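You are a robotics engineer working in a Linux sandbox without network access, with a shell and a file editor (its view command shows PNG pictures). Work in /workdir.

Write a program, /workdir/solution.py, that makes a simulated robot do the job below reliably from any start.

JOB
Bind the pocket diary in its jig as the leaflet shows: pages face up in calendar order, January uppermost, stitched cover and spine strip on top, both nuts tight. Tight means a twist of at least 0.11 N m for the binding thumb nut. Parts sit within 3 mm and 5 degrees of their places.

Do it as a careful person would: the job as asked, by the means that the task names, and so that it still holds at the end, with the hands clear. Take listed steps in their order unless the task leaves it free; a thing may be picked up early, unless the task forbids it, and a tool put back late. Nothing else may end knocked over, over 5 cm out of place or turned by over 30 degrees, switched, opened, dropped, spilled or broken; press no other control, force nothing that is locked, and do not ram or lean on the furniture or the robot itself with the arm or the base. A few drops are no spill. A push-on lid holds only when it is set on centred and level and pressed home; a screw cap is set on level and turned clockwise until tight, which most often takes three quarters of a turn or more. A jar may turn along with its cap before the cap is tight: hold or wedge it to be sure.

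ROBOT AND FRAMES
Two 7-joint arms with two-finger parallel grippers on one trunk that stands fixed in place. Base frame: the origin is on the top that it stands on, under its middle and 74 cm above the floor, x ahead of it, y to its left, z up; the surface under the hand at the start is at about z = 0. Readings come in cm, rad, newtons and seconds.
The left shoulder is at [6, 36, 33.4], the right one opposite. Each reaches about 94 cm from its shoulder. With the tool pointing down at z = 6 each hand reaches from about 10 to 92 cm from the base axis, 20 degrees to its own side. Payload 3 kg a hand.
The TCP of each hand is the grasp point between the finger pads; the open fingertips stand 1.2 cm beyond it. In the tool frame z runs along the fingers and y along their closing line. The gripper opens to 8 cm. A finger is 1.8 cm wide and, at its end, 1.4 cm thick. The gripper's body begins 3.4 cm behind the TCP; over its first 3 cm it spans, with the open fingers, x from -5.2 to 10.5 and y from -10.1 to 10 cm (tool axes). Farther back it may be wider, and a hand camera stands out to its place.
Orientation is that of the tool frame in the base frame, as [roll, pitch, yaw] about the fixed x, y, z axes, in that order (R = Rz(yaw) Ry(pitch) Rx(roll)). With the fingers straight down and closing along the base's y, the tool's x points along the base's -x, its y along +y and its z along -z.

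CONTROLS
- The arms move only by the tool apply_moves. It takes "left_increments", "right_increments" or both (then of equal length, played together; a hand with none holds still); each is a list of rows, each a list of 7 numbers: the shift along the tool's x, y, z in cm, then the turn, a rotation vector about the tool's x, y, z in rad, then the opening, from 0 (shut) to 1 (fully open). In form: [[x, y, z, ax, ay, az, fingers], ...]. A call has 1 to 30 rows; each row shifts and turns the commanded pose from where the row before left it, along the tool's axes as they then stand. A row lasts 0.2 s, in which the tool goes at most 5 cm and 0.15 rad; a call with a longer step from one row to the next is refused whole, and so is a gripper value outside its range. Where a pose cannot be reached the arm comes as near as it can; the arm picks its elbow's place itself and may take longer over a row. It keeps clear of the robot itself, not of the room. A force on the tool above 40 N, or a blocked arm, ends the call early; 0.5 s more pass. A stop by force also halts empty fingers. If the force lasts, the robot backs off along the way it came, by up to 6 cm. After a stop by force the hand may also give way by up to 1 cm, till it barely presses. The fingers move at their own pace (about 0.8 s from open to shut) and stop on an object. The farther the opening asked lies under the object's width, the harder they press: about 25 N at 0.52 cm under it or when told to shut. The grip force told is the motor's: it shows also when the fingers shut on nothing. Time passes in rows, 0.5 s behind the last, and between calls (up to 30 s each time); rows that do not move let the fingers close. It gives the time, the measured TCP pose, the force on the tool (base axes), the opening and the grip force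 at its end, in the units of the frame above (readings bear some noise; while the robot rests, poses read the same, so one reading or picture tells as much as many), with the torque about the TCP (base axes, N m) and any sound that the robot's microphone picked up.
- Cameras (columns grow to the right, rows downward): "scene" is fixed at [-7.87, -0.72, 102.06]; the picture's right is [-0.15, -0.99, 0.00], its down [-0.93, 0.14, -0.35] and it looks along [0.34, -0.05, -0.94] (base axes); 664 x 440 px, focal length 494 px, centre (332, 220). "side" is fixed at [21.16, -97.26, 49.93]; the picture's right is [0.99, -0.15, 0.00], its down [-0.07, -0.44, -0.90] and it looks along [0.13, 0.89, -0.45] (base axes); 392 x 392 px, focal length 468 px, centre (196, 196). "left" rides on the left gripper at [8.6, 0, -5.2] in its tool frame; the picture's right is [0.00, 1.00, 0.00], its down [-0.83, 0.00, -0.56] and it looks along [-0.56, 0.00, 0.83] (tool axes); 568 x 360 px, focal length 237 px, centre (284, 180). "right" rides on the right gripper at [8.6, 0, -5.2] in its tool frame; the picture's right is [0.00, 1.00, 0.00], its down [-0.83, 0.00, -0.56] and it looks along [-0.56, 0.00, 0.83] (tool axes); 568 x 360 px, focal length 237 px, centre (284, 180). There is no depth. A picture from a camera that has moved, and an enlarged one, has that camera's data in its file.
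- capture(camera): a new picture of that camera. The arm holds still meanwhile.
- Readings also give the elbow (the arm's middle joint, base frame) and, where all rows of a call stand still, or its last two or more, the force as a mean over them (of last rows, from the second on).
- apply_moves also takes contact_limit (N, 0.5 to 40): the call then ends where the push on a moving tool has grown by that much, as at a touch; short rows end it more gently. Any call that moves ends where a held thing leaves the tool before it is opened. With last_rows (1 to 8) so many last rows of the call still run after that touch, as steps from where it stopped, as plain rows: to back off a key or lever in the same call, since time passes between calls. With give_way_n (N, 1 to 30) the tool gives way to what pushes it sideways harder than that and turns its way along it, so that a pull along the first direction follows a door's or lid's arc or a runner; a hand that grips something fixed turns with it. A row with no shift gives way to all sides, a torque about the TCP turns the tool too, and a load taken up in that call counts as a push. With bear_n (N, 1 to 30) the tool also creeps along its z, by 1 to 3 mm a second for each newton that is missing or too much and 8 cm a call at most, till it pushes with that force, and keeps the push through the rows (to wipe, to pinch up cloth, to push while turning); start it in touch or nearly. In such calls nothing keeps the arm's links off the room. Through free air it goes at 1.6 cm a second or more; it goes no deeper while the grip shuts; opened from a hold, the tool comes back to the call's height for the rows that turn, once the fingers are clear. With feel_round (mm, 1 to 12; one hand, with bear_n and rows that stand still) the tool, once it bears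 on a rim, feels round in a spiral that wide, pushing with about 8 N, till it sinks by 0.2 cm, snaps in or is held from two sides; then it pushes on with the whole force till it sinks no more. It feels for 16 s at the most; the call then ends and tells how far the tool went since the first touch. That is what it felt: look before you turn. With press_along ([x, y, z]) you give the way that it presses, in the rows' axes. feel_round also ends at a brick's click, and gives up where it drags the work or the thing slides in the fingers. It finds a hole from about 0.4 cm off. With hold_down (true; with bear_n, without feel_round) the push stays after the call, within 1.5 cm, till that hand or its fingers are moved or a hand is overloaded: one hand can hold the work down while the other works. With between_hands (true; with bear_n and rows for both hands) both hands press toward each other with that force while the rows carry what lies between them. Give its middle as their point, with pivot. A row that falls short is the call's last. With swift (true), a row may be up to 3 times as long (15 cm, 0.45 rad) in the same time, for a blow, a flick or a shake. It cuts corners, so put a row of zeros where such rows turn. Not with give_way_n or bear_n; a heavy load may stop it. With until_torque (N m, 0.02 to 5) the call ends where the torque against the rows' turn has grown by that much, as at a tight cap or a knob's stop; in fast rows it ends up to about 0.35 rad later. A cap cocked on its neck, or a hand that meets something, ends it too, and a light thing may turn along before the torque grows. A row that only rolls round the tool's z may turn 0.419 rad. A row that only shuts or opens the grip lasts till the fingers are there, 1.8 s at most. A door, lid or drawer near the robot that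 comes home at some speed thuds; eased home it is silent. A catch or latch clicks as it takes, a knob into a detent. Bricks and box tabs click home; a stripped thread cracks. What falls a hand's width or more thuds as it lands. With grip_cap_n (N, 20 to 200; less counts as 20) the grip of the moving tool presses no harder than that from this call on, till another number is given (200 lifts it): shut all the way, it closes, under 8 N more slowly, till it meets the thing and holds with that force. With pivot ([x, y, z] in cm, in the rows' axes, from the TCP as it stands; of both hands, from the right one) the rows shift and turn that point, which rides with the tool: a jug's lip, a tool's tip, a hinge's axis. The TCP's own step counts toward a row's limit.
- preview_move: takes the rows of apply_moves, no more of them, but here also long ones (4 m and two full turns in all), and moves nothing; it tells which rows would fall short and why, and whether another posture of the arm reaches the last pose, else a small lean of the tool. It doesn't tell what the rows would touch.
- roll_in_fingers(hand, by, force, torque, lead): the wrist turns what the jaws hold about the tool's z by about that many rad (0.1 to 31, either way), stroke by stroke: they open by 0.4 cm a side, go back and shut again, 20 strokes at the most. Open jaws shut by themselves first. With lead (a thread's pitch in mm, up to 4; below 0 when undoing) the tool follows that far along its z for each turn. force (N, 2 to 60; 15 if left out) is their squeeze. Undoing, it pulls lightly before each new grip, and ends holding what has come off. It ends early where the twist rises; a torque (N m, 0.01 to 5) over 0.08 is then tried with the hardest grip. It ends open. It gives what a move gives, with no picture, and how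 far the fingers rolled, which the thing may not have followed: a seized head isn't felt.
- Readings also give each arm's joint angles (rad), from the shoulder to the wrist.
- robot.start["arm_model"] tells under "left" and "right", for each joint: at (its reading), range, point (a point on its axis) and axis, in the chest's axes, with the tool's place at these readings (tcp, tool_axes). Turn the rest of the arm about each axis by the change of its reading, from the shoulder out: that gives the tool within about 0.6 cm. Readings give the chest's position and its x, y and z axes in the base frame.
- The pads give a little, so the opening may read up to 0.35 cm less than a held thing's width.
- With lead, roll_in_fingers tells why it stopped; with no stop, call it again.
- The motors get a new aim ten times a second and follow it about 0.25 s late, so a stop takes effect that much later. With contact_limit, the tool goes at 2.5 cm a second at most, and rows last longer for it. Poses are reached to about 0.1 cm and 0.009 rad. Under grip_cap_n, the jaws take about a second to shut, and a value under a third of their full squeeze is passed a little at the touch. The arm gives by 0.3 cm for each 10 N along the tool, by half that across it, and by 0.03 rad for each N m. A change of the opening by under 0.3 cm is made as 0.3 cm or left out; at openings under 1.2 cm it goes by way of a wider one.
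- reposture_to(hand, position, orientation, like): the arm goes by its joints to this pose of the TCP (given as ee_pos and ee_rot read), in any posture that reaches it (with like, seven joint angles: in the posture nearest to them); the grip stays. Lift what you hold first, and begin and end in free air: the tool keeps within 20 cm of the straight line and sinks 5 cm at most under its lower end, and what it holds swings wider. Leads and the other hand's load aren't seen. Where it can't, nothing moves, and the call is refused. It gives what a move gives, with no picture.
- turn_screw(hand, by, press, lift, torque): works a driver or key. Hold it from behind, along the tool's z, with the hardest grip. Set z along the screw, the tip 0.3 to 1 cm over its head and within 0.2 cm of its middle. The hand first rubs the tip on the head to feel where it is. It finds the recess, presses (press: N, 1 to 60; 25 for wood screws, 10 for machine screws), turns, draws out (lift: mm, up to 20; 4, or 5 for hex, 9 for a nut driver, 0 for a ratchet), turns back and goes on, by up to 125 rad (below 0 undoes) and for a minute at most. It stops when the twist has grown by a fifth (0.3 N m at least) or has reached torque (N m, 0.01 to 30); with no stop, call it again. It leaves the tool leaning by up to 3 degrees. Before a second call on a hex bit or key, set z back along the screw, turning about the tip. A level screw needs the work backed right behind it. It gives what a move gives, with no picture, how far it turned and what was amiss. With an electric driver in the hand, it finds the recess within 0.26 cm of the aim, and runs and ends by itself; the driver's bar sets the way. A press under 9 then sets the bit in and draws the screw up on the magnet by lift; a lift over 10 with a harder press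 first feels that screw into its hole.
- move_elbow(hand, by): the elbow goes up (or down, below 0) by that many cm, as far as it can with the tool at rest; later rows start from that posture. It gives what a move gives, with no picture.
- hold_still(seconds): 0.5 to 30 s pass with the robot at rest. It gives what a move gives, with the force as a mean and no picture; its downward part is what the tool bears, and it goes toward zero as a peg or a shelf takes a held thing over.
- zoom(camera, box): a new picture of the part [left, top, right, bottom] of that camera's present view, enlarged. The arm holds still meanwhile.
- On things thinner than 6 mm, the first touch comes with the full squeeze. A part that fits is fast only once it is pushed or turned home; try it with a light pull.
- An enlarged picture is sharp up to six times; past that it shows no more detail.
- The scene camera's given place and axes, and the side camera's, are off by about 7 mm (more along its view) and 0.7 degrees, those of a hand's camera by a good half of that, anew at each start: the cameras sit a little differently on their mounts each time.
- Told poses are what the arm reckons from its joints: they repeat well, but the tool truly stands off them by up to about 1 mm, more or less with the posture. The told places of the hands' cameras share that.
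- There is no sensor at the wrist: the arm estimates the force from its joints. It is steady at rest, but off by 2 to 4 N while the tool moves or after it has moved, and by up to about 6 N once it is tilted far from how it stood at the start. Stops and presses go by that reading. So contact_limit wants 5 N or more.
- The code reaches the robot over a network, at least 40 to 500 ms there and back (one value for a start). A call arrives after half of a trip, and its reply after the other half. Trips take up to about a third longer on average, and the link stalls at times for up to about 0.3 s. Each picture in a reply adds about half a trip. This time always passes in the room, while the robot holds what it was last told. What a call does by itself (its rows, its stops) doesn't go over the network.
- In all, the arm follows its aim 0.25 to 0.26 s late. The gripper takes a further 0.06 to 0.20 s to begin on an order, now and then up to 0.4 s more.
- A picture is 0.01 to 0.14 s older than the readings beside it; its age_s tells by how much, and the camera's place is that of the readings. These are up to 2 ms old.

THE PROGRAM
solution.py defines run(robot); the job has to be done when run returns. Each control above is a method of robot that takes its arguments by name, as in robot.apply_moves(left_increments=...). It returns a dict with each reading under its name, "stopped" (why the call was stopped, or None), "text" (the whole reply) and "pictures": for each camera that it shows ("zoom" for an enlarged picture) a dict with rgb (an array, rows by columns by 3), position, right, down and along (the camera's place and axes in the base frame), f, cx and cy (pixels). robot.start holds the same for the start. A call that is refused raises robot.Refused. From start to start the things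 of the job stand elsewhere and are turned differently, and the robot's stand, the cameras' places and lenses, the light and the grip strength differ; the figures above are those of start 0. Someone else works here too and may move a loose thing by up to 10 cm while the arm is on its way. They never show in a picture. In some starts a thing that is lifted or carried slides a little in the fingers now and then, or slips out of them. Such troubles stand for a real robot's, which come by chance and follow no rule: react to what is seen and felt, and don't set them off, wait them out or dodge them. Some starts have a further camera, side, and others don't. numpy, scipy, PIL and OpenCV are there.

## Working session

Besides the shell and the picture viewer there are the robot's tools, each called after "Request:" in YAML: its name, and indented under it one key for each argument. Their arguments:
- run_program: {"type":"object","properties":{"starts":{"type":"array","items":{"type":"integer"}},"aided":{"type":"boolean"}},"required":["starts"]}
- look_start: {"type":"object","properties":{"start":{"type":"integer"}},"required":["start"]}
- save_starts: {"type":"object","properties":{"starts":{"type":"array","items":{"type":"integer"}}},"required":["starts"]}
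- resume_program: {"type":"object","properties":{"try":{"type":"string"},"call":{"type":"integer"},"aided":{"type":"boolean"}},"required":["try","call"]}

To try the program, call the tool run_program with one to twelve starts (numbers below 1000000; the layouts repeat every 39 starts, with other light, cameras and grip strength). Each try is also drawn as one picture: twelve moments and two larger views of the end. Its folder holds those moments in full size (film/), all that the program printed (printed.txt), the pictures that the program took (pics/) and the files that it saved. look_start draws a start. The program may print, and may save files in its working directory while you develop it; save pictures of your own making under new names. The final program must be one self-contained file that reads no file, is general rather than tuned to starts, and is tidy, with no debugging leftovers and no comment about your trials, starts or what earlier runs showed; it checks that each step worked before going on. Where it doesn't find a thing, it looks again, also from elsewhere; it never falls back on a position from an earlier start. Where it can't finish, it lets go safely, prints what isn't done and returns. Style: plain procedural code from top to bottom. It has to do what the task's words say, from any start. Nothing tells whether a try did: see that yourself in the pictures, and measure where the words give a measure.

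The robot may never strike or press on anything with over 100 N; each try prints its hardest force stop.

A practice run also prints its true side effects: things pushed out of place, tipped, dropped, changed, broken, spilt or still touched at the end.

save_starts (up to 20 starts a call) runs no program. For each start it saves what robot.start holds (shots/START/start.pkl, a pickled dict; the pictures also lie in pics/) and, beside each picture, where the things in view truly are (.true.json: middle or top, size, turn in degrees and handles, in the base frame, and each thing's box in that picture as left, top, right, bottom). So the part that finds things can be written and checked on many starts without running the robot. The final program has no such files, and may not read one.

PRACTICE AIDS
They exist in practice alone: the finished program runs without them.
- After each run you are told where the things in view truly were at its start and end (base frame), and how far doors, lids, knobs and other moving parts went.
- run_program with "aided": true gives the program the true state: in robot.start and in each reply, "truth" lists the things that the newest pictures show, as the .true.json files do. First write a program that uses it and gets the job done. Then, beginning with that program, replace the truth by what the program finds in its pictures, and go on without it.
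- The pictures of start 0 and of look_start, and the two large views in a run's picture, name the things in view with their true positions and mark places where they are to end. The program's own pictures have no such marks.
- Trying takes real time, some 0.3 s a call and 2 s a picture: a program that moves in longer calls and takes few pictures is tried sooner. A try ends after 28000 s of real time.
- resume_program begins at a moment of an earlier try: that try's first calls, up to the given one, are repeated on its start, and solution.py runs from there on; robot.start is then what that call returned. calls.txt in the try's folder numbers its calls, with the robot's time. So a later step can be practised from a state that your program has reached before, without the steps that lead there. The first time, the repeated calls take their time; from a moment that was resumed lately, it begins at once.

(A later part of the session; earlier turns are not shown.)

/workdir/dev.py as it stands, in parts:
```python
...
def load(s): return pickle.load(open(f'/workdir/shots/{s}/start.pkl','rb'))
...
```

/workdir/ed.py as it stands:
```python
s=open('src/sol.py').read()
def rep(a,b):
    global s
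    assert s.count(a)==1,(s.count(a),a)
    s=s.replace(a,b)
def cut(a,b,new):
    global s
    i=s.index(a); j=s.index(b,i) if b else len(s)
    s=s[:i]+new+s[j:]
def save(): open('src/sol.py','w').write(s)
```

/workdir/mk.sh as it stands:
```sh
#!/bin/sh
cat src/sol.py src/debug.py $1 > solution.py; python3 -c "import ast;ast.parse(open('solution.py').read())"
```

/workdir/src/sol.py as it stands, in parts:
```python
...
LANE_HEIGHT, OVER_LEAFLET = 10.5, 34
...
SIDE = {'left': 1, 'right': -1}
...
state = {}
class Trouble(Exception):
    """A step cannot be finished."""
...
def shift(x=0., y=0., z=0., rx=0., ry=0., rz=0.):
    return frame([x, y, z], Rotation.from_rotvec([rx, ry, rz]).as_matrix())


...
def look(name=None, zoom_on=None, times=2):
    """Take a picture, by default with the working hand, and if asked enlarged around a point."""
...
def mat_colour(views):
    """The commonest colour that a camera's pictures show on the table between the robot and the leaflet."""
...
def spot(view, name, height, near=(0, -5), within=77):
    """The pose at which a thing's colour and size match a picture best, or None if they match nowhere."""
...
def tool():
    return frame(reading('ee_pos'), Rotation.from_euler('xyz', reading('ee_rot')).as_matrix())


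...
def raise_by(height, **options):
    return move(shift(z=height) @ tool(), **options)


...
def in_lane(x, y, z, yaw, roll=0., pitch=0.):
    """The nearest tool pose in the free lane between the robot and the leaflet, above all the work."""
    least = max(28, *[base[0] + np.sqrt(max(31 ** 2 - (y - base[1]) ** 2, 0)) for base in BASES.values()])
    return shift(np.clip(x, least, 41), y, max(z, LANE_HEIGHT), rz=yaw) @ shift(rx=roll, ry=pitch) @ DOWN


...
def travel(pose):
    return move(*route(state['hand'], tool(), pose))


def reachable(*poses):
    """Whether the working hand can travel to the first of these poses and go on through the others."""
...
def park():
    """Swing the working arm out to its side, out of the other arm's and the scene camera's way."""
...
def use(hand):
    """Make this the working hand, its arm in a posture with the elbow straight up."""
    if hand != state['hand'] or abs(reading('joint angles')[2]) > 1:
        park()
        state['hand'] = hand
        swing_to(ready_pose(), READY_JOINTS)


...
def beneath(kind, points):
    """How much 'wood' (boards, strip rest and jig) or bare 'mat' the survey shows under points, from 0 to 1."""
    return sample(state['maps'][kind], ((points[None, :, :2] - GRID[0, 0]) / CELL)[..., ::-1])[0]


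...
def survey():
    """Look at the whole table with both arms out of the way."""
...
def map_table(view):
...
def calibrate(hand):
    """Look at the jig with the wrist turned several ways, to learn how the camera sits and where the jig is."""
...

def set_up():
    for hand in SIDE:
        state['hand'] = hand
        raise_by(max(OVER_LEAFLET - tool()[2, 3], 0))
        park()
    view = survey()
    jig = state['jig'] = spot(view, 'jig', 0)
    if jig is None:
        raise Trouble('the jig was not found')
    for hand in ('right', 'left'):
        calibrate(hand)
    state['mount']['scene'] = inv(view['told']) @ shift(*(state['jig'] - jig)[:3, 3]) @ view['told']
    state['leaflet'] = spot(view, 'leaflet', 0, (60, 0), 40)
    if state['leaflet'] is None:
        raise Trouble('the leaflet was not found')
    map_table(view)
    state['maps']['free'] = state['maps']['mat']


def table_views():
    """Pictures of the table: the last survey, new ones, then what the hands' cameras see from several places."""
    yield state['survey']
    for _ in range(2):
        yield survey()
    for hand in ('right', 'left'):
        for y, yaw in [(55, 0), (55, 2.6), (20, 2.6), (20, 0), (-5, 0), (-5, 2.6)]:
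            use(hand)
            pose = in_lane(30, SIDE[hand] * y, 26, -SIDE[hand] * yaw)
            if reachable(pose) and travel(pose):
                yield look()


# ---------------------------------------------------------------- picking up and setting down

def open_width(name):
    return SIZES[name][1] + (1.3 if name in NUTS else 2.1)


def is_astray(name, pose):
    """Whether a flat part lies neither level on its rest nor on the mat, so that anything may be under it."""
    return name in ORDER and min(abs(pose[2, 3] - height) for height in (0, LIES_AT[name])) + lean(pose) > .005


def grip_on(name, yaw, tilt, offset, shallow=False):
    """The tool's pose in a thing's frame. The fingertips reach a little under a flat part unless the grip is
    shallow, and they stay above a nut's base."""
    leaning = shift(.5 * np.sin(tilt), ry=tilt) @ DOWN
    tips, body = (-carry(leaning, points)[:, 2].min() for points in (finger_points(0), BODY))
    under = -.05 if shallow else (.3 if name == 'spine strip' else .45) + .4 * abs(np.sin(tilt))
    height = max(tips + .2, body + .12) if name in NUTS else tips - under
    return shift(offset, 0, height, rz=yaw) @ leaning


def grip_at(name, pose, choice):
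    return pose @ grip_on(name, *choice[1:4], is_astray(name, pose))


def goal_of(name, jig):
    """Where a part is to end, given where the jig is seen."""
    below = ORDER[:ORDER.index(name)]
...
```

```bash
cd /workdir && cat > /tmp/e.py <<'EOF'
exec(open('ed.py').read())
cut('def set_up():', '# ---------------------------------------------------------------- picking up', '''def table_views():
    """Pictures of the table: the last survey, new ones, then what the hands' cameras see from several places."""
    yield state['survey']
    for _ in range(2):
        yield survey()
    for hand in ('right', 'left'):
        for y, yaw in [(20, 0), (20, 2.6), (55, 2.6), (55, 0), (-5, 0), (-5, 2.6)]:
            use(hand)
            pose = in_lane(30, SIDE[hand] * y, 26, -SIDE[hand] * yaw)
            if reachable(pose) and travel(pose):
                view = look()
                state['mat'].setdefault(hand, mat_colour([view]))
                yield view


def find_fixture(name, *area):
    for view in table_views():
        pose = spot(view, name, 0, *area)
        if pose is not None:
            return pose
    raise Trouble(f'the {name} was not found')


def set_up():
    """Find the jig and the leaflet, bring all cameras into agreement on the jig and note where the mat is free."""
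    for hand in SIDE:
        state['hand'] = hand
        raise_by(max(OVER_LEAFLET - tool()[2, 3], 0))
        park()
    survey()
    state['jig'] = find_fixture('jig')
    for hand in ('right', 'left'):
        calibrate(hand)
    view = state['survey']
    jig = spot(view, 'jig', 0, state['jig'][:2, 3], 5)
    if jig is not None:
        state['mount']['scene'] = inv(view['told']) @ shift(*(state['jig'] - jig)[:3, 3]) @ view['told']
    map_table(view)
    state['maps']['free'] = state['maps']['mat']
    state['leaflet'] = find_fixture('leaflet', (60, 0), 40)


''')
rep('''    """How much 'wood' (boards, strip rest and jig) or bare 'mat' the survey shows under points, from 0 to 1."""''',
'''    """How much 'wood' (boards, strip rest and jig) or bare 'mat' the last survey shows under points, from 0 to 1,
    or how much mat was 'free' before anything was moved."""''')
save()
EOF
python3 /tmp/e.py; awk 'length>120{print FILENAME": "FNR": "length}' src/sol.py; python3 -m pyflakes src/sol.py 2>&1 | head; python3 - <<'EOF'
import re,ast
s=open('/workdir/src/sol.py').read()
t=ast.parse(s)
names=[n.name for n in t.body if isinstance(n,ast.FunctionDef)]+[x.id for n in t.body if isinstance(n,ast.Assign) for tg in n.targets for x in ast.walk(tg) if isinstance(x,ast.Name)]
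print([n for n in names if len(re.findall(r'\b'+n+r'\b',s))<2])
EOF
sed -n '/^def is_wedged/,/^def hide_posts/p' src/sol.py; cp src/sol.py solution.py; cp src/sol.py src/sol_v1.py
```

```text
python3.13: No module named pyflakes
['run']
def is_wedged(name, pose, failed):
    """Whether a fallen flat part leans on something, lies on the mat with no room for the fingers beside it,
    or has escaped several grips."""
    room = beneath('free', carry(pose @ grip_on(name, 0, 0, 0), finger_points(open_width(name)))).mean()
    on_mat, leaning = pose[2, 3] < .3, pose[2, 3] < BED and abs(pose[2, 1]) > .12
    return leaning or on_mat and room < .6 or (on_mat or is_astray(name, pose)) and len(failed) > 1


def pushes(name, pose):
    """The ways to push a fallen part: where the fingertips start, with x along the push, and how far they go."""
    for side, skew, aside in product(range(4), np.radians(range(-20, 21, 5)), np.arange(-2, 2.1, .5)):
        behind = SIZES[name][side % 2] / 2 + 2
        for far in range(5, 24, 3):
            yield level(pose, 0) @ shift(rz=side * np.pi / 2) @ shift(-behind, aside, rz=skew), far


def hindrance(name, pose, start, far):
    """How much lies in the way of a push, for the fingertips and for the part, and hems the part in at its end."""
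    way, half = start[:3, 0] * far, np.divide(SIZES[name][:2], 2)
    spread = np.array([[x, y, 0] for x in np.linspace(-1, 1, 11) for y in np.linspace(-1, 1, 7)])
    fingertips = carry(start, spread * [far / 2 + 1.4, 1.2, 0]) + way / 2
    crossed = np.vstack([carry(pose, spread * [*half, 0]) + way * share for share in np.linspace(0, 1, 8)])
    around = carry(pose, spread * [*half + [0, 2], 0]) + way
    taken = [1 - beneath('free', points).mean() for points in (fingertips, crossed, around)]
    if taken[0] > .12:
        return np.inf
    askew = abs(carry(inv(start), pose[:3, 3])[1])
    cramped = max(0, *[26 - norm((pose[:3, 3] + way)[:2] - base) for base in BASES.values()])
    return np.dot(taken, [3 * far, .4 * far, 12]) + .03 * far + .6 * askew + .5 * cramped


def plan_push(name, pose):
    """Take up a hand that has room to push a fallen part toward the bare mat.
    Gives the hand's poses before and after the first stretch of that way, or None."""
    ways = sorted([(hindrance(name, pose, *push), *push) for push in pushes(name, pose)], key=lambda way: way[0])
    for _, start, far in [way for way in ways[:60] if way[0] < np.inf]:
        plans = []
        for hand, yaw, tilt in product(SIDE, np.radians([0, 90, 180, 270]), np.radians([0, -12, 15, -20, 28])):
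            grip = grip_on(name, yaw, tilt, 0, True)
            poses = [start @ shift(x, 0, .1) @ grip for x in np.linspace(0, min(far, 9), 4)]
            plans.append((max(strain(hand, at, 0, state['top']) for at in poses) + 2 * abs(tilt), hand, poses))
        for cost, hand, poses in sorted(plans, key=lambda plan: plan[0])[:4]:
            if cost < 2:
                use(hand)
                if reachable(shift(z=8) @ poses[0], *poses, shift(z=8) @ poses[-1]):
                    return poses[0], poses[-1]
    return None


def push_clear(name, pose, start, end):
    """Push a fallen part with the shut fingertips, if it lies as expected. Gives where it lies then, or None."""
    state['opening'] = 0
    arrived = travel(shift(z=8) @ start)
    seen = find_near(look(), name, pose)
    if seen is None or apart(seen, pose) > 1.5:
        return seen
    if arrived and move(shift(z=3) @ start, contact_limit=8):
        if not move(start, step=.3, contact_limit=5):
            raise_by(.15)
        move(shift(*(end - start)[:3, 3]) @ tool(), step=.5, contact_limit=9)
        pose = shift(*(tool() - start)[:2, 3]) @ pose
        move(shift(*(start - end)[:3, 3] * .5 / apart(start, end)) @ tool())
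    raise_by(LANE_HEIGHT + 3 - tool()[2, 3])
    return find_near(look(), name, level(pose, 0))


def pick(name, pose, choices=None):
    """Look closely at a thing and lift it, noting its pose in the tool's frame. Gives where it lay, or None.
    A flat part that is wedged in among other things is pushed clear first."""
    failed = []
    for _ in range(10):
        choice = choose_grip(name, pose, choices or grips(name), failed)
        stuck = name in ORDER and not choices and (not choice or is_wedged(name, pose, failed))
        push = plan_push(name, pose) if stuck else None
        if push:
            pose, failed = push_clear(name, pose, *push), []
            if pose is None:
                return None
            continue
        if not choice:
            return None
        use(choice[0])
        state['opening'] = open_width(name)
        if not travel(way_in(grip_at(name, pose, choice))[0]):
            failed.append(choice)
            continue
        views = [look()]
        if name in NUTS:
            hide_posts(views[0])
        planned, pose = pose, find_near(views[0], name, pose)
        if pose is None:
            return None
        if apart(pose, planned) > 2 or np.cos(heading(pose) - heading(planned)) < .95 \
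                or is_astray(name, pose) and norm((pose - planned)[2] * [5, 5, 0, 1]) > .6:
            continue
        move(way_in(grip_at(name, pose, choice))[1], contact_limit=8)
        views.append(look())
        planned, pose = pose, locate(views, name, pose)
        if pose is None:
            pose = planned
        elif close_on(name, grip_at(name, pose, choice)):
            lay = pose
            if name in ORDER:
                squared = pose @ shift(choice[3], rz=np.arctan(np.tan(choice[1]))) @ shift(-choice[3])
                lay, _ = refine([look()], name, squared, (.3, .3, 0, 0, 0, .05))
            state.update(load=name, held=inv(tool()) @ lay, direct=choice[-1])
            raise_by(1)
            move(way_in(grip_at(name, pose, choice))[0])
            if holding(name):
                return lay
        failed.append(choice)
        fingers(open_width(name))
        move(way_in(grip_at(name, pose, choice))[0])
        name = 'propped nut' if name in NUTS else name
    return None


def hide_posts(view):
```

Request:
run_program:
  starts: [1000,1001,1002,1003,1004,1005,1006,1007,1008,1009,1010,1011]

```text
start 1000: the program ran to its end; ended at 978 s after 573 calls; force stops 0; side effects: none; picture: runs/069_start1000/film.png
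truly, at the start (base frame, cm): back cover middle [38.9, 18.3, 4.1], turned -102.0 degrees; purple page block middle [27.6, -15.5, 2.2], turned -90.0 degrees; orange page block middle [27.3, 30.0, 2.2], turned -102.0 degrees; blue page block middle [41.4, -6.6, 2.2], turned -90.0 degrees; yellow page block middle [25.4, 21.2, 2.2], turned -102.0 degrees; green page block middle [41.4, -15.6, 2.2], turned -90.0 degrees; pink page block middle [40.8, 27.2, 2.2], turned -102.0 degrees; stitched front cover middle [27.6, -6.6, 2.2], turned -90.0 degrees; spine strip middle [39.1, -27.3, 1.8], turned -81.0 degrees; binding thumb nut middle [16.3, -2.9, 0.6], turned 108.0 degrees; binding thumb nut middle [8.8, -20.6, 0.6], turned -167.0 degrees; leaflet middle [62.0, -3.7, 13.3], turned -89.0 degrees; gathering board middle [33.1, 24.2, 1.0], turned -102.0 degrees; cotton reel middle [67.6, -45.0, 2.8], turned -90.0 degrees; gathering board middle [34.5, -11.1, 1.0], turned -90.0 degrees; strip rest middle [34.1, -28.1, 0.8], turned -81.0 degrees
truly, at the end (base frame, cm): back cover middle [31.6, 5.0, 4.7], turned -90.0 degrees; purple page block middle [31.5, 5.0, 3.1], turned -90.0 degrees; orange page block middle [31.5, 5.0, 3.5], turned -90.0 degrees; blue page block middle [31.6, 5.0, 3.9], turned -90.0 degrees; yellow page block middle [31.5, 5.0, 4.3], turned -90.0 degrees; green page block middle [31.5, 5.1, 4.7], turned -90.0 degrees; pink page block middle [31.6, 5.1, 5.1], turned -90.0 degrees; stitched front cover middle [31.5, 5.0, 5.4], turned -90.0 degrees; spine strip middle [31.5, 6.9, 5.8], turned -90.0 degrees; binding thumb nut middle [28.3, 6.9, 6.6], turned 93.0 degrees; binding thumb nut middle [34.9, 6.9, 6.6], turned -56.0 degrees
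The diary is bound and both nuts are tight.

start 1001: the program ran to its end; ended at 791 s after 438 calls; force stops 0; side effects: none; picture: runs/069_start1001/film.png
truly, at the start (base frame, cm): back cover middle [30.1, 9.8, 4.1], turned -122.0 degrees; purple page block middle [21.7, -26.5, 2.2], turned -95.0 degrees; orange page block middle [23.1, 24.7, 2.2], turned -122.0 degrees; blue page block middle [36.2, -18.7, 2.2], turned -95.0 degrees; yellow page block middle [18.4, 17.1, 2.2], turned -122.0 degrees; green page block middle [35.5, -27.6, 2.2], turned -95.0 degrees; pink page block middle [34.8, 17.5, 2.2], turned -122.0 degrees; stitched front cover middle [22.5, -17.6, 2.2], turned -95.0 degrees; spine strip middle [33.1, -37.9, 1.8], turned -90.0 degrees; binding thumb nut middle [43.0, -50.3, 0.6], turned 4.0 degrees; binding thumb nut middle [42.3, -41.5, 0.6], turned -126.0 degrees; leaflet middle [61.1, 3.5, 13.3], turned -89.0 degrees; cotton reel middle [67.6, -55.0, 2.8], turned -90.0 degrees; cotton reel middle [62.6, -62.0, 2.8], turned -90.0 degrees; strip rest middle [28.1, -37.9, 0.8], turned -90.0 degrees; gathering board middle [29.0, -22.6, 1.0], turned -95.0 degrees
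truly, at the end (base frame, cm): back cover middle [31.6, -5.0, 4.7], turned -90.0 degrees; purple page block middle [31.7, -5.0, 3.1], turned -90.0 degrees; orange page block middle [31.7, -5.0, 3.5], turned -90.0 degrees; blue page block middle [31.7, -5.0, 3.9], turned -90.0 degrees; yellow page block middle [31.6, -5.0, 4.3], turned -90.0 degrees; green page block middle [31.6, -5.0, 4.7], turned -90.0 degrees; pink page block middle [31.7, -5.0, 5.1], turned -90.0 degrees; stitched front cover middle [31.7, -5.1, 5.4], turned -90.0 degrees; spine strip middle [31.6, -3.2, 5.8], turned -90.0 degrees; binding thumb nut middle [28.3, -3.1, 6.6], turned 175.0 degrees; binding thumb nut middle [34.9, -3.1, 6.6], turned 44.0 degrees
The diary is bound and both nuts are tight.

start 1002: the program ran to its end; ended at 858 s after 491 calls; force stops 0; side effects: none; picture: runs/069_start1002/film.png
truly, at the start (base frame, cm): back cover middle [39.4, 29.3, 4.1], turned -115.0 degrees; purple page block middle [16.9, -4.8, 2.2], turned -98.0 degrees; orange page block middle [30.7, 43.3, 2.2], turned -115.0 degrees; blue page block middle [31.8, 2.1, 2.2], turned -98.0 degrees; yellow page block middle [26.9, 35.1, 2.2], turned -115.0 degrees; green page block middle [30.5, -6.8, 2.2], turned -98.0 degrees; pink page block middle [43.2, 37.5, 2.2], turned -115.0 degrees; stitched front cover middle [18.2, 4.1, 2.2], turned -98.0 degrees; spine strip middle [42.5, -20.5, 1.8], turned -87.0 degrees; binding thumb nut middle [48.0, 11.6, 0.6], turned -85.0 degrees; binding thumb nut middle [6.6, -15.4, 0.6], turned 95.0 degrees; leaflet middle [64.9, 14.1, 13.3], turned -91.0 degrees; gathering board middle [24.4, -1.4, 1.0], turned -98.0 degrees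; strip rest middle [37.5, -20.8, 0.8], turned -87.0 degrees; gathering board middle [35.1, 36.2, 1.0], turned -115.0 degrees
truly, at the end (base frame, cm): back cover middle [31.6, 15.0, 4.7], turned -89.0 degrees; purple page block middle [31.6, 15.0, 3.1], turned -90.0 degrees; orange page block middle [31.5, 15.0, 3.5], turned -90.0 degrees; blue page block middle [31.5, 15.1, 3.9], turned -90.0 degrees; yellow page block middle [31.6, 15.1, 4.3], turned -90.0 degrees; green page block middle [31.5, 15.1, 4.7], turned -90.0 degrees; pink page block middle [31.5, 15.1, 5.1], turned -90.0 degrees; stitched front cover middle [31.6, 15.0, 5.4], turned -90.0 degrees; spine strip middle [31.6, 16.9, 5.8], turned -90.0 degrees; binding thumb nut middle [28.3, 16.9, 6.6], turned 64.0 degrees; binding thumb nut middle [34.9, 16.9, 6.6], turned -90.0 degrees
The diary is bound and both nuts are tight.

start 1003: the program ran to its end; ended at 1005 s after 560 calls; force stops 0; side effects: none; picture: runs/069_start1003/film.png
truly, at the start (base frame, cm): back cover middle [36.0, -8.1, 4.1], turned -80.0 degrees; purple page block middle [23.2, -45.2, 2.2], turned -97.0 degrees; orange page block middle [20.9, -1.5, 2.2], turned -80.0 degrees; blue page block middle [38.0, -37.9, 2.2], turned -97.0 degrees; yellow page block middle [22.4, -10.4, 2.2], turned -80.0 degrees; green page block middle [36.9, -46.8, 2.2], turned -97.0 degrees; pink page block middle [34.5, 0.8, 2.2], turned -80.0 degrees; stitched front cover middle [24.3, -36.3, 2.2], turned -97.0 degrees; spine strip middle [40.2, -56.8, 1.8], turned -82.0 degrees; binding thumb nut middle [14.0, -52.7, 0.6], turned 131.0 degrees; binding thumb nut middle [49.6, -36.4, 0.6], turned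 116.0 degrees; gathering board middle [30.6, -41.6, 1.0], turned -97.0 degrees; leaflet middle [63.5, -30.6, 13.3], turned -89.0 degrees; strip rest middle [35.2, -57.5, 0.8], turned -82.0 degrees; gathering board middle [28.4, -4.9, 1.0], turned -80.0 degrees
truly, at the end (base frame, cm): back cover middle [31.6, -25.0, 4.7], turned -90.0 degrees; purple page block middle [31.6, -24.9, 3.1], turned -90.0 degrees; orange page block middle [31.6, -24.9, 3.5], turned -90.0 degrees; blue page block middle [31.5, -24.9, 3.9], turned -90.0 degrees; yellow page block middle [31.6, -24.9, 4.3], turned -90.0 degrees; green page block middle [31.6, -24.9, 4.7], turned -90.0 degrees; pink page block middle [31.6, -24.9, 5.1], turned -90.0 degrees; stitched front cover middle [31.6, -25.0, 5.4], turned -90.0 degrees; spine strip middle [31.6, -23.0, 5.8], turned -90.0 degrees; binding thumb nut middle [28.3, -23.1, 6.6], turned 110.0 degrees; binding thumb nut middle [34.9, -23.1, 6.6], turned 103.0 degrees
The diary is bound and both nuts are tight.

start 1004: the program ran to its end; ended at 984 s after 506 calls; force stops 0; side effects: none; picture: runs/069_start1004/film.png
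truly, at the start (base frame, cm): back cover middle [39.1, -4.0, 4.1], turned -61.0 degrees; purple page block middle [24.0, -49.2, 2.2], turned -87.0 degrees; orange page block middle [22.6, -2.8, 2.2], turned -61.0 degrees; blue page block middle [37.4, -39.6, 2.2], turned -87.0 degrees; yellow page block middle [27.0, -10.7, 2.2], turned -61.0 degrees; green page block middle [37.8, -48.6, 2.2], turned -87.0 degrees; pink page block middle [34.7, 3.9, 2.2], turned -61.0 degrees; stitched front cover middle [23.6, -40.3, 2.2], turned -87.0 degrees; spine strip middle [40.7, -61.9, 1.8], turned -101.0 degrees; binding thumb nut middle [25.6, -61.0, 1.2], turned -124.0 degrees; binding thumb nut middle [10.2, -55.7, 0.6], turned -54.0 degrees; leaflet middle [61.1, -30.1, 13.3], turned -84.0 degrees; gathering board middle [30.9, -3.4, 1.0], turned -61.0 degrees
truly, at the end (base frame, cm): back cover middle [31.6, -25.0, 4.7], turned -90.0 degrees; purple page block middle [31.6, -25.0, 3.1], turned -90.0 degrees; orange page block middle [31.7, -24.9, 3.5], turned -90.0 degrees; blue page block middle [31.6, -25.0, 3.9], turned -89.0 degrees; yellow page block middle [31.7, -25.0, 4.3], turned -89.0 degrees; green page block middle [31.7, -25.0, 4.7], turned -89.0 degrees; pink page block middle [31.6, -25.0, 5.1], turned -89.0 degrees; stitched front cover middle [31.6, -25.0, 5.4], turned -89.0 degrees; spine strip middle [31.6, -23.1, 5.8], turned -89.0 degrees; binding thumb nut middle [28.3, -23.1, 6.6], turned 175.0 degrees; binding thumb nut middle [34.9, -23.1, 6.6], turned -101.0 degrees
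The diary is bound and both nuts are tight.

start 1005: the program ran to its end; ended at 1041 s after 603 calls; force stops 0; side effects: none; picture: runs/069_start1005/film.png
truly, at the start (base frame, cm): back cover middle [30.6, 10.9, 4.1], turned -74.0 degrees; purple page block middle [23.6, -28.0, 2.2], turned -88.0 degrees; orange page block middle [14.8, 15.7, 2.2], turned -74.0 degrees; blue page block middle [37.1, -18.5, 2.2], turned -88.0 degrees; yellow page block middle [17.3, 7.1, 2.2], turned -74.0 degrees; green page block middle [37.4, -27.5, 2.2], turned -88.0 degrees; pink page block middle [28.1, 19.6, 2.2], turned -74.0 degrees; stitched front cover middle [23.3, -19.0, 2.2], turned -88.0 degrees; spine strip middle [39.7, -40.2, 1.8], turned -87.0 degrees; binding thumb nut middle [8.4, -1.6, 0.6], turned 51.0 degrees; binding thumb nut middle [50.7, -24.2, 0.6], turned -59.0 degrees; leaflet middle [63.8, -7.5, 13.3], turned -89.0 degrees; gathering board middle [30.3, -23.3, 1.0], turned -88.0 degrees; strip rest middle [34.8, -40.4, 0.8], turned -87.0 degrees; cotton reel middle [67.6, -55.0, 2.8], turned -90.0 degrees
truly, at the end (base frame, cm): back cover middle [31.6, -5.0, 4.7], turned -89.0 degrees; purple page block middle [31.6, -5.0, 3.1], turned -90.0 degrees; orange page block middle [31.6, -4.9, 3.5], turned -89.0 degrees; blue page block middle [31.7, -4.9, 3.9], turned -89.0 degrees; yellow page block middle [31.6, -4.9, 4.3], turned -89.0 degrees; green page block middle [31.7, -4.9, 4.7], turned -89.0 degrees; pink page block middle [31.7, -4.9, 5.1], turned -89.0 degrees; stitched front cover middle [31.6, -5.0, 5.4], turned -89.0 degrees; spine strip middle [31.6, -3.1, 5.8], turned -89.0 degrees; binding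 thumb nut middle [28.3, -3.1, 6.6], turned 10.0 degrees; binding thumb nut middle [34.9, -3.1, 6.6], turned -95.0 degrees
The diary is bound and both nuts are tight.

start 1006: the program ran to its end; ended at 414 s after 275 calls; force stops 1, the hardest at 40 N; side effects: none; picture: runs/069_start1006/film.png
truly, at the start (base frame, cm): back cover middle [35.1, 11.8, 4.1], turned -80.0 degrees; purple page block middle [24.7, -27.1, 2.2], turned -88.0 degrees; orange page block middle [19.9, 18.4, 2.2], turned -80.0 degrees; blue page block middle [38.1, -17.5, 2.2], turned -88.0 degrees; yellow page block middle [21.5, 9.6, 2.2], turned -80.0 degrees; green page block middle [38.5, -26.5, 2.2], turned -88.0 degrees; pink page block middle [33.5, 20.8, 2.2], turned -80.0 degrees; stitched front cover middle [24.3, -18.2, 2.2], turned -88.0 degrees; spine strip middle [33.5, -42.5, 1.8], turned -91.0 degrees; binding thumb nut middle [11.1, -24.5, 0.6], turned -63.0 degrees; binding thumb nut middle [28.0, -34.1, 0.6], turned -18.0 degrees; leaflet middle [57.6, 1.9, 13.3], turned -92.0 degrees; cotton reel middle [67.6, -55.0, 2.8], turned -90.0 degrees; cotton reel middle [62.6, -62.0, 2.8], turned -90.0 degrees; gathering board middle [31.4, -22.4, 1.0], turned -88.0 degrees; strip rest middle [28.5, -42.4, 0.8], turned -91.0 degrees
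truly, at the end (base frame, cm): back cover middle [31.6, -5.0, 4.7], turned -90.0 degrees; purple page block middle [31.6, -5.0, 3.1], turned -90.0 degrees; orange page block middle [31.6, -5.0, 3.5], turned -90.0 degrees; blue page block middle [31.6, -5.0, 3.9], turned -90.0 degrees; yellow page block middle [31.6, -5.0, 4.3], turned -90.0 degrees; green page block middle [31.6, -5.0, 4.7], turned -90.0 degrees; pink page block middle [31.6, -5.0, 5.1], turned -90.0 degrees; stitched front cover middle [31.6, -5.1, 5.4], turned -90.0 degrees; spine strip middle [4.1, -17.8, 0.2], turned -24.0 degrees; binding thumb nut middle [1.2, -20.2, 0.6], turned -68.0 degrees; binding thumb nut middle [28.0, -34.1, 0.6], turned -18.0 degrees
Not finished: there is no free place for the spine strip.

start 1007: the program ran to its end; ended at 903 s after 485 calls; force stops 0; side effects: none; picture: runs/069_start1007/film.png
truly, at the start (base frame, cm): back cover middle [41.9, 31.5, 4.1], turned -63.0 degrees; purple page block middle [16.2, -9.3, 2.2], turned -102.0 degrees; orange page block middle [25.5, 33.4, 2.2], turned -63.0 degrees; blue page block middle [31.5, -3.2, 2.2], turned -102.0 degrees; yellow page block middle [29.6, 25.3, 2.2], turned -63.0 degrees; green page block middle [29.7, -12.0, 2.2], turned -102.0 degrees; pink page block middle [37.8, 39.6, 2.2], turned -63.0 degrees; stitched front cover middle [18.0, -0.5, 2.2], turned -102.0 degrees; spine strip middle [33.4, -21.9, 1.8], turned -89.0 degrees; binding thumb nut middle [52.4, -19.2, 0.6], turned -115.0 degrees; binding thumb nut middle [28.2, -29.6, 0.6], turned 145.0 degrees; leaflet middle [61.4, 14.3, 13.3], turned -91.0 degrees; gathering board middle [33.7, 32.4,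 1.0], turned -63.0 degrees
truly, at the end (base frame, cm): back cover middle [31.6, 10.0, 4.7], turned -90.0 degrees; purple page block middle [31.6, 10.0, 3.1], turned -89.0 degrees; orange page block middle [31.7, 10.0, 3.5], turned -89.0 degrees; blue page block middle [31.7, 10.0, 3.9], turned -89.0 degrees; yellow page block middle [31.6, 10.0, 4.3], turned -89.0 degrees; green page block middle [31.6, 10.0, 4.7], turned -89.0 degrees; pink page block middle [31.6, 10.0, 5.1], turned -89.0 degrees; stitched front cover middle [31.7, 10.0, 5.4], turned -89.0 degrees; spine strip middle [31.6, 11.9, 5.8], turned -89.0 degrees; binding thumb nut middle [34.9, 11.9, 6.6], turned 50.0 degrees; binding thumb nut middle [28.3, 11.9, 6.6], turned 108.0 degrees
The diary is bound and both nuts are tight.

start 1008: the program ran to its end; ended at 1080 s after 583 calls; force stops 0; side effects: none; picture: runs/069_start1008/film.png
truly, at the start (base frame, cm): back cover middle [27.3, -11.8, 4.1], turned -104.0 degrees; purple page block middle [25.4, -47.9, 2.2], turned -93.0 degrees; orange page block middle [16.1, 0.3, 2.2], turned -104.0 degrees; blue page block middle [39.6, -39.6, 2.2], turned -93.0 degrees; yellow page block middle [13.9, -8.4, 2.2], turned -104.0 degrees; green page block middle [39.2, -48.5, 2.2], turned -93.0 degrees; pink page block middle [29.5, -3.0, 2.2], turned -104.0 degrees; stitched front cover middle [25.8, -39.0, 2.2], turned -93.0 degrees; spine strip middle [36.6, -58.0, 1.8], turned -90.0 degrees; binding thumb nut middle [11.9, -54.1, 0.6], turned 64.0 degrees; binding thumb nut middle [35.6, -68.0, 0.6], turned -38.0 degrees; leaflet middle [58.2, -27.3, 13.3], turned -94.0 degrees; strip rest middle [31.6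, -58.0, 0.8], turned -90.0 degrees; gathering board middle [32.5, -43.8, 1.0], turned -93.0 degrees
truly, at the end (base frame, cm): back cover middle [31.6, -25.0, 4.7], turned -90.0 degrees; purple page block middle [31.7, -25.0, 3.1], turned -90.0 degrees; orange page block middle [31.7, -25.0, 3.5], turned -90.0 degrees; blue page block middle [31.6, -25.0, 3.9], turned -90.0 degrees; yellow page block middle [31.7, -25.0, 4.3], turned -90.0 degrees; green page block middle [31.7, -25.0, 4.7], turned -90.0 degrees; pink page block middle [31.7, -25.0, 5.1], turned -90.0 degrees; stitched front cover middle [31.7, -25.0, 5.4], turned -90.0 degrees; spine strip middle [31.7, -23.1, 5.8], turned -90.0 degrees; binding thumb nut middle [34.9, -23.1, 6.6], turned 11.0 degrees; binding thumb nut middle [28.3, -23.1, 6.6], turned -84.0 degrees
The diary is bound and both nuts are tight.

start 1009: the program ran to its end; ended at 854 s after 475 calls; force stops 0; side effects: none; picture: runs/069_start1009/film.png
truly, at the start (base frame, cm): back cover middle [37.4, 23.1, 4.1], turned -67.0 degrees; purple page block middle [22.3, -16.7, 2.2], turned -92.0 degrees; orange page block middle [21.1, 26.0, 2.2], turned -67.0 degrees; blue page block middle [36.3, -8.1, 2.2], turned -92.0 degrees; yellow page block middle [24.7, 17.7, 2.2], turned -67.0 degrees; green page block middle [36.1, -17.1, 2.2], turned -92.0 degrees; pink page block middle [33.8, 31.4, 2.2], turned -67.0 degrees; stitched front cover middle [22.5, -7.8, 2.2], turned -92.0 degrees; spine strip middle [41.1, -28.7, 1.8], turned -65.0 degrees; binding thumb nut middle [26.5, -31.5, 0.9], turned -143.0 degrees; binding thumb nut middle [38.4, -34.2, 0.8], turned -101.0 degrees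; leaflet middle [58.0, 2.6, 13.3], turned -89.0 degrees; gathering board middle [29.3, 24.5, 1.0], turned -67.0 degrees; cotton reel middle [67.6, -45.0, 2.8], turned -90.0 degrees
truly, at the end (base frame, cm): back cover middle [31.6, 5.0, 4.7], turned -90.0 degrees; purple page block middle [31.6, 5.0, 3.1], turned -90.0 degrees; orange page block middle [31.6, 5.0, 3.5], turned -90.0 degrees; blue page block middle [31.6, 5.0, 3.9], turned -89.0 degrees; yellow page block middle [31.6, 5.0, 4.3], turned -89.0 degrees; green page block middle [31.6, 5.1, 4.7], turned -90.0 degrees; pink page block middle [31.6, 5.0, 5.1], turned -89.0 degrees; stitched front cover middle [31.6, 5.0, 5.4], turned -89.0 degrees; spine strip middle [31.6, 6.9, 5.8], turned -89.0 degrees; binding thumb nut middle [34.9, 6.9, 6.6], turned -108.0 degrees; binding thumb nut middle [28.3, 6.9, 6.6], turned 92.0 degrees
The diary is bound and both nuts are tight.

start 1010: the program ran to its end; ended at 875 s after 467 calls; force stops 0; side effects: none; picture: runs/069_start1010/film.png
truly, at the start (base frame, cm): back cover middle [29.1, 6.7, 4.1], turned -90.0 degrees; purple page block middle [22.9, -28.6, 2.2], turned -89.0 degrees; orange page block middle [15.3, 15.8, 2.2], turned -90.0 degrees; blue page block middle [36.5, -19.3, 2.2], turned -89.0 degrees; yellow page block middle [15.3, 6.8, 2.2], turned -90.0 degrees; green page block middle [36.7, -28.2, 2.2], turned -89.0 degrees; pink page block middle [29.1, 15.8, 2.2], turned -90.0 degrees; stitched front cover middle [22.7, -19.6, 2.2], turned -89.0 degrees; spine strip middle [44.5, -40.3, 1.8], turned -84.0 degrees; binding thumb nut middle [33.2, -48.3, 0.6], turned 108.0 degrees; binding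 thumb nut middle [36.7, -43.3, 1.2], turned -18.0 degrees; leaflet middle [58.7, 5.3, 13.3], turned -92.0 degrees; strip rest middle [39.5, -40.8, 0.8], turned -84.0 degrees; cotton reel middle [67.6, -55.0, 2.8], turned -90.0 degrees; cotton reel middle [62.6, -62.0, 2.8], turned -90.0 degrees; gathering board middle [29.7, -24.0, 1.0], turned -89.0 degrees
truly, at the end (base frame, cm): back cover middle [31.6, -5.0, 4.7], turned -90.0 degrees; purple page block middle [31.6, -4.9, 3.1], turned -90.0 degrees; orange page block middle [31.6, -5.0, 3.5], turned -89.0 degrees; blue page block middle [31.6, -5.0, 3.9], turned -89.0 degrees; yellow page block middle [31.6, -5.0, 4.3], turned -89.0 degrees; green page block middle [31.6, -5.0, 4.7], turned -89.0 degrees; pink page block middle [31.6, -5.0, 5.1], turned -89.0 degrees; stitched front cover middle [31.6, -5.0, 5.4], turned -89.0 degrees; spine strip middle [31.5, -3.1, 5.8], turned -89.0 degrees; binding thumb nut middle [34.9, -3.1, 6.6], turned -92.0 degrees; binding thumb nut middle [28.3, -3.1, 6.6], turned 147.0 degrees
The diary is bound and both nuts are tight.

start 1011: the program ran to its end; ended at 832 s after 464 calls; force stops 0; side effects: none; picture: runs/069_start1011/film.png
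truly, at the start (base frame, cm): back cover middle [36.4, 19.3, 4.1], turned -120.0 degrees; purple page block middle [23.4, -17.0, 2.2], turned -89.0 degrees; orange page block middle [28.9, 34.0, 2.2], turned -120.0 degrees; blue page block middle [37.1, -7.8, 2.2], turned -89.0 degrees; yellow page block middle [24.4, 26.2, 2.2], turned -120.0 degrees; green page block middle [37.2, -16.8, 2.2], turned -89.0 degrees; pink page block middle [40.9, 27.2, 2.2], turned -120.0 degrees; stitched front cover middle [23.3, -8.0, 2.2], turned -89.0 degrees; spine strip middle [39.8, -29.8, 1.8], turned -88.0 degrees; binding thumb nut middle [48.4, -18.8, 0.6], turned -16.0 degrees; binding thumb nut middle [27.8, -33.9, 0.9], turned -111.0 degrees; gathering board middle [32.6, 26.6, 1.0], turned -120.0 degrees; leaflet middle [65.7, 2.7, 13.3], turned -90.0 degrees; cotton reel middle [67.6, -45.0, 2.8], turned -90.0 degrees
truly, at the end (base frame, cm): back cover middle [31.6, 5.0, 4.7], turned -90.0 degrees; purple page block middle [31.7, 5.0, 3.1], turned -90.0 degrees; orange page block middle [31.6, 5.0, 3.5], turned -90.0 degrees; blue page block middle [31.6, 5.0, 3.9], turned -90.0 degrees; yellow page block middle [31.6, 5.0, 4.3], turned -90.0 degrees; green page block middle [31.6, 5.1, 4.7], turned -90.0 degrees; pink page block middle [31.6, 5.0, 5.1], turned -90.0 degrees; stitched front cover middle [31.6, 5.0, 5.4], turned -90.0 degrees; spine strip middle [31.6, 6.9, 5.8], turned -90.0 degrees; binding thumb nut middle [34.9, 6.9, 6.6], turned -39.0 degrees; binding thumb nut middle [28.3, 6.9, 6.6], turned 63.0 degrees
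The diary is bound and both nuts are tight.
```

View /workdir/runs/069_start1006/film.png

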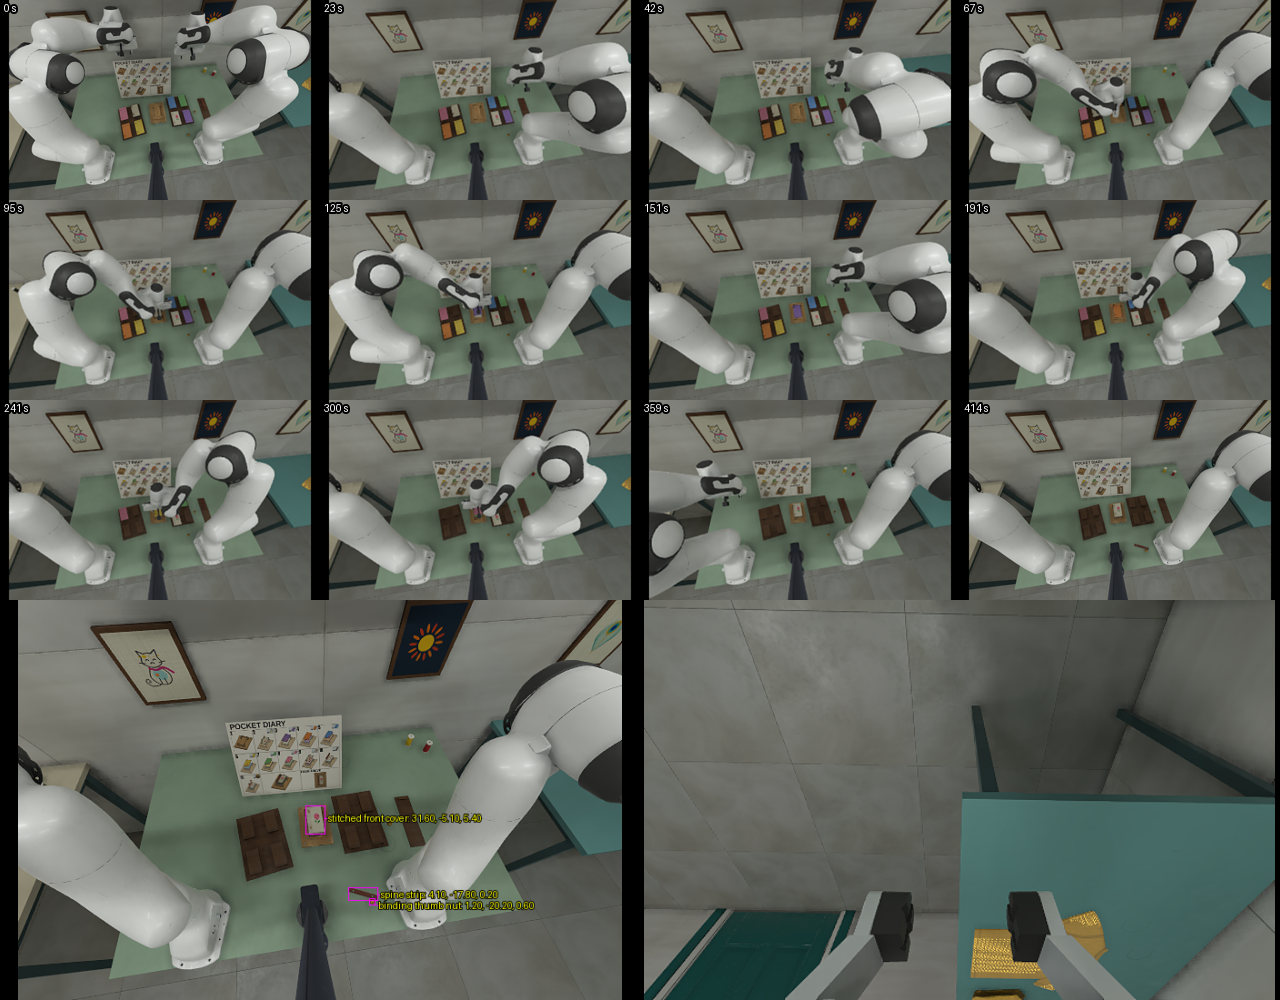

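```bash
cd /workdir; tail -48 runs/069_start1006/calls.txt | cut -c1-200; ls runs/069_start1006/pics | tail -8
```

```text
228 340.0 s apply_moves
229 340.1 s capture
230 340.9 s apply_moves
231 341.9 s apply_moves
232 343.9 s apply_moves
233 344.0 s capture
234 345.3 s apply_moves
235 345.4 s capture
236 346.5 s apply_moves
237 346.6 s capture
238 347.5 s apply_moves
239 347.6 s capture
240 348.6 s apply_moves
241 348.6 s capture
242 349.5 s apply_moves
243 349.6 s capture
244 350.5 s apply_moves
245 350.6 s capture
246 351.5 s apply_moves
247 353.1 s apply_moves
248 353.2 s capture
249 354.3 s apply_moves
250 355.2 s apply_moves
251 355.3 s capture
252 359.3 s apply_moves
253 364.3 s reposture_to
254 364.4 s capture
255 370.2 s reposture_to
256 370.3 s preview_move
257 372.7 s apply_moves
258 372.8 s capture
259 377.6 s apply_moves
260 377.7 s capture
261 381.6 s apply_moves
262 382.8 s apply_moves
263 382.9 s capture
264 383.8 s apply_moves
265 385.0 s apply_moves
266 385.1 s preview_move
267 388.7 s apply_moves
268 393.3 s apply_moves
269 393.4 s capture
270 398.6 s apply_moves
271 399.7 s apply_moves
272 403.4 s apply_moves
273 404.6 s apply_moves
274 408.8 s apply_moves
275 413.7 s reposture_to
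294_right.json
294_right.png
296_right.json
296_right.png
299_right.json
299_right.png
306_right.json
306_right.png
```

```bash
cd /workdir && ./mk.sh && python3 - <<'EOF'
import json,glob
for f in sorted(glob.glob('runs/069_start1006/pics/*.json'))[-6:]:
    j=json.load(open(f)); print(f,{k:j[k] for k in j if k in('position','along')})
EOF
```

```text
runs/069_start1006/pics/286_left.json {'position': [22.95, -5.05, 15.78], 'along': [0.5603, 0.0024, -0.8283]}
runs/069_start1006/pics/290_scene.json {'position': [-8.96, -0.95, 88.97], 'along': [0.4986, -0.0673, -0.8642]}
runs/069_start1006/pics/294_right.json {'position': [42.61, -43.03, 19.88], 'along': [-0.2415, 0.0017, -0.9705]}
runs/069_start1006/pics/296_right.json {'position': [36.51, -42.57, 14.47], 'along': [-0.2393, 0.0013, -0.971]}
runs/069_start1006/pics/299_right.json {'position': [34.33, -42.56, 12.38], 'along': [-0.2397, -0.0034, -0.9709]}
runs/069_start1006/pics/306_right.json {'position': [14.1, -23.0, 11.82], 'along': [-0.0337, -0.089, -0.9955]}
```

Request:
run_program:
  starts: [1006]
  aided: true

```text
start 1006: the program ran to its end; ended at 821 s after 490 calls; force stops 0; side effects: none; picture: runs/070_start1006/film.png
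truly, at the start (base frame, cm): back cover middle [35.1, 11.8, 4.1], turned -80.0 degrees; purple page block middle [24.7, -27.1, 2.2], turned -88.0 degrees; orange page block middle [19.9, 18.4, 2.2], turned -80.0 degrees; blue page block middle [38.1, -17.5, 2.2], turned -88.0 degrees; yellow page block middle [21.5, 9.6, 2.2], turned -80.0 degrees; green page block middle [38.5, -26.5, 2.2], turned -88.0 degrees; pink page block middle [33.5, 20.8, 2.2], turned -80.0 degrees; stitched front cover middle [24.3, -18.2, 2.2], turned -88.0 degrees; spine strip middle [33.5, -42.5, 1.8], turned -91.0 degrees; binding thumb nut middle [11.1, -24.5, 0.6], turned -63.0 degrees; binding thumb nut middle [28.0, -34.1, 0.6], turned -18.0 degrees; leaflet middle [57.6, 1.9, 13.3], turned -92.0 degrees; cotton reel middle [67.6, -55.0, 2.8], turned -90.0 degrees; cotton reel middle [62.6, -62.0, 2.8], turned -90.0 degrees; gathering board middle [31.4, -22.4, 1.0], turned -88.0 degrees; strip rest middle [28.5, -42.4, 0.8], turned -91.0 degrees
truly, at the end (base frame, cm): back cover middle [31.6, -5.0, 4.7], turned -90.0 degrees; purple page block middle [31.6, -5.0, 3.1], turned -90.0 degrees; orange page block middle [31.6, -5.0, 3.5], turned -90.0 degrees; blue page block middle [31.7, -5.0, 3.9], turned -90.0 degrees; yellow page block middle [31.6, -5.0, 4.3], turned -90.0 degrees; green page block middle [31.6, -5.0, 4.7], turned -90.0 degrees; pink page block middle [31.6, -5.0, 5.1], turned -90.0 degrees; stitched front cover middle [31.6, -5.0, 5.4], turned -90.0 degrees; spine strip middle [31.6, -3.1, 5.8], turned -90.0 degrees; binding thumb nut middle [28.3, -3.1, 6.6], turned -25.0 degrees; binding thumb nut middle [34.9, -3.1, 6.6], turned -50.0 degrees
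The diary is bound and both nuts are tight.
```

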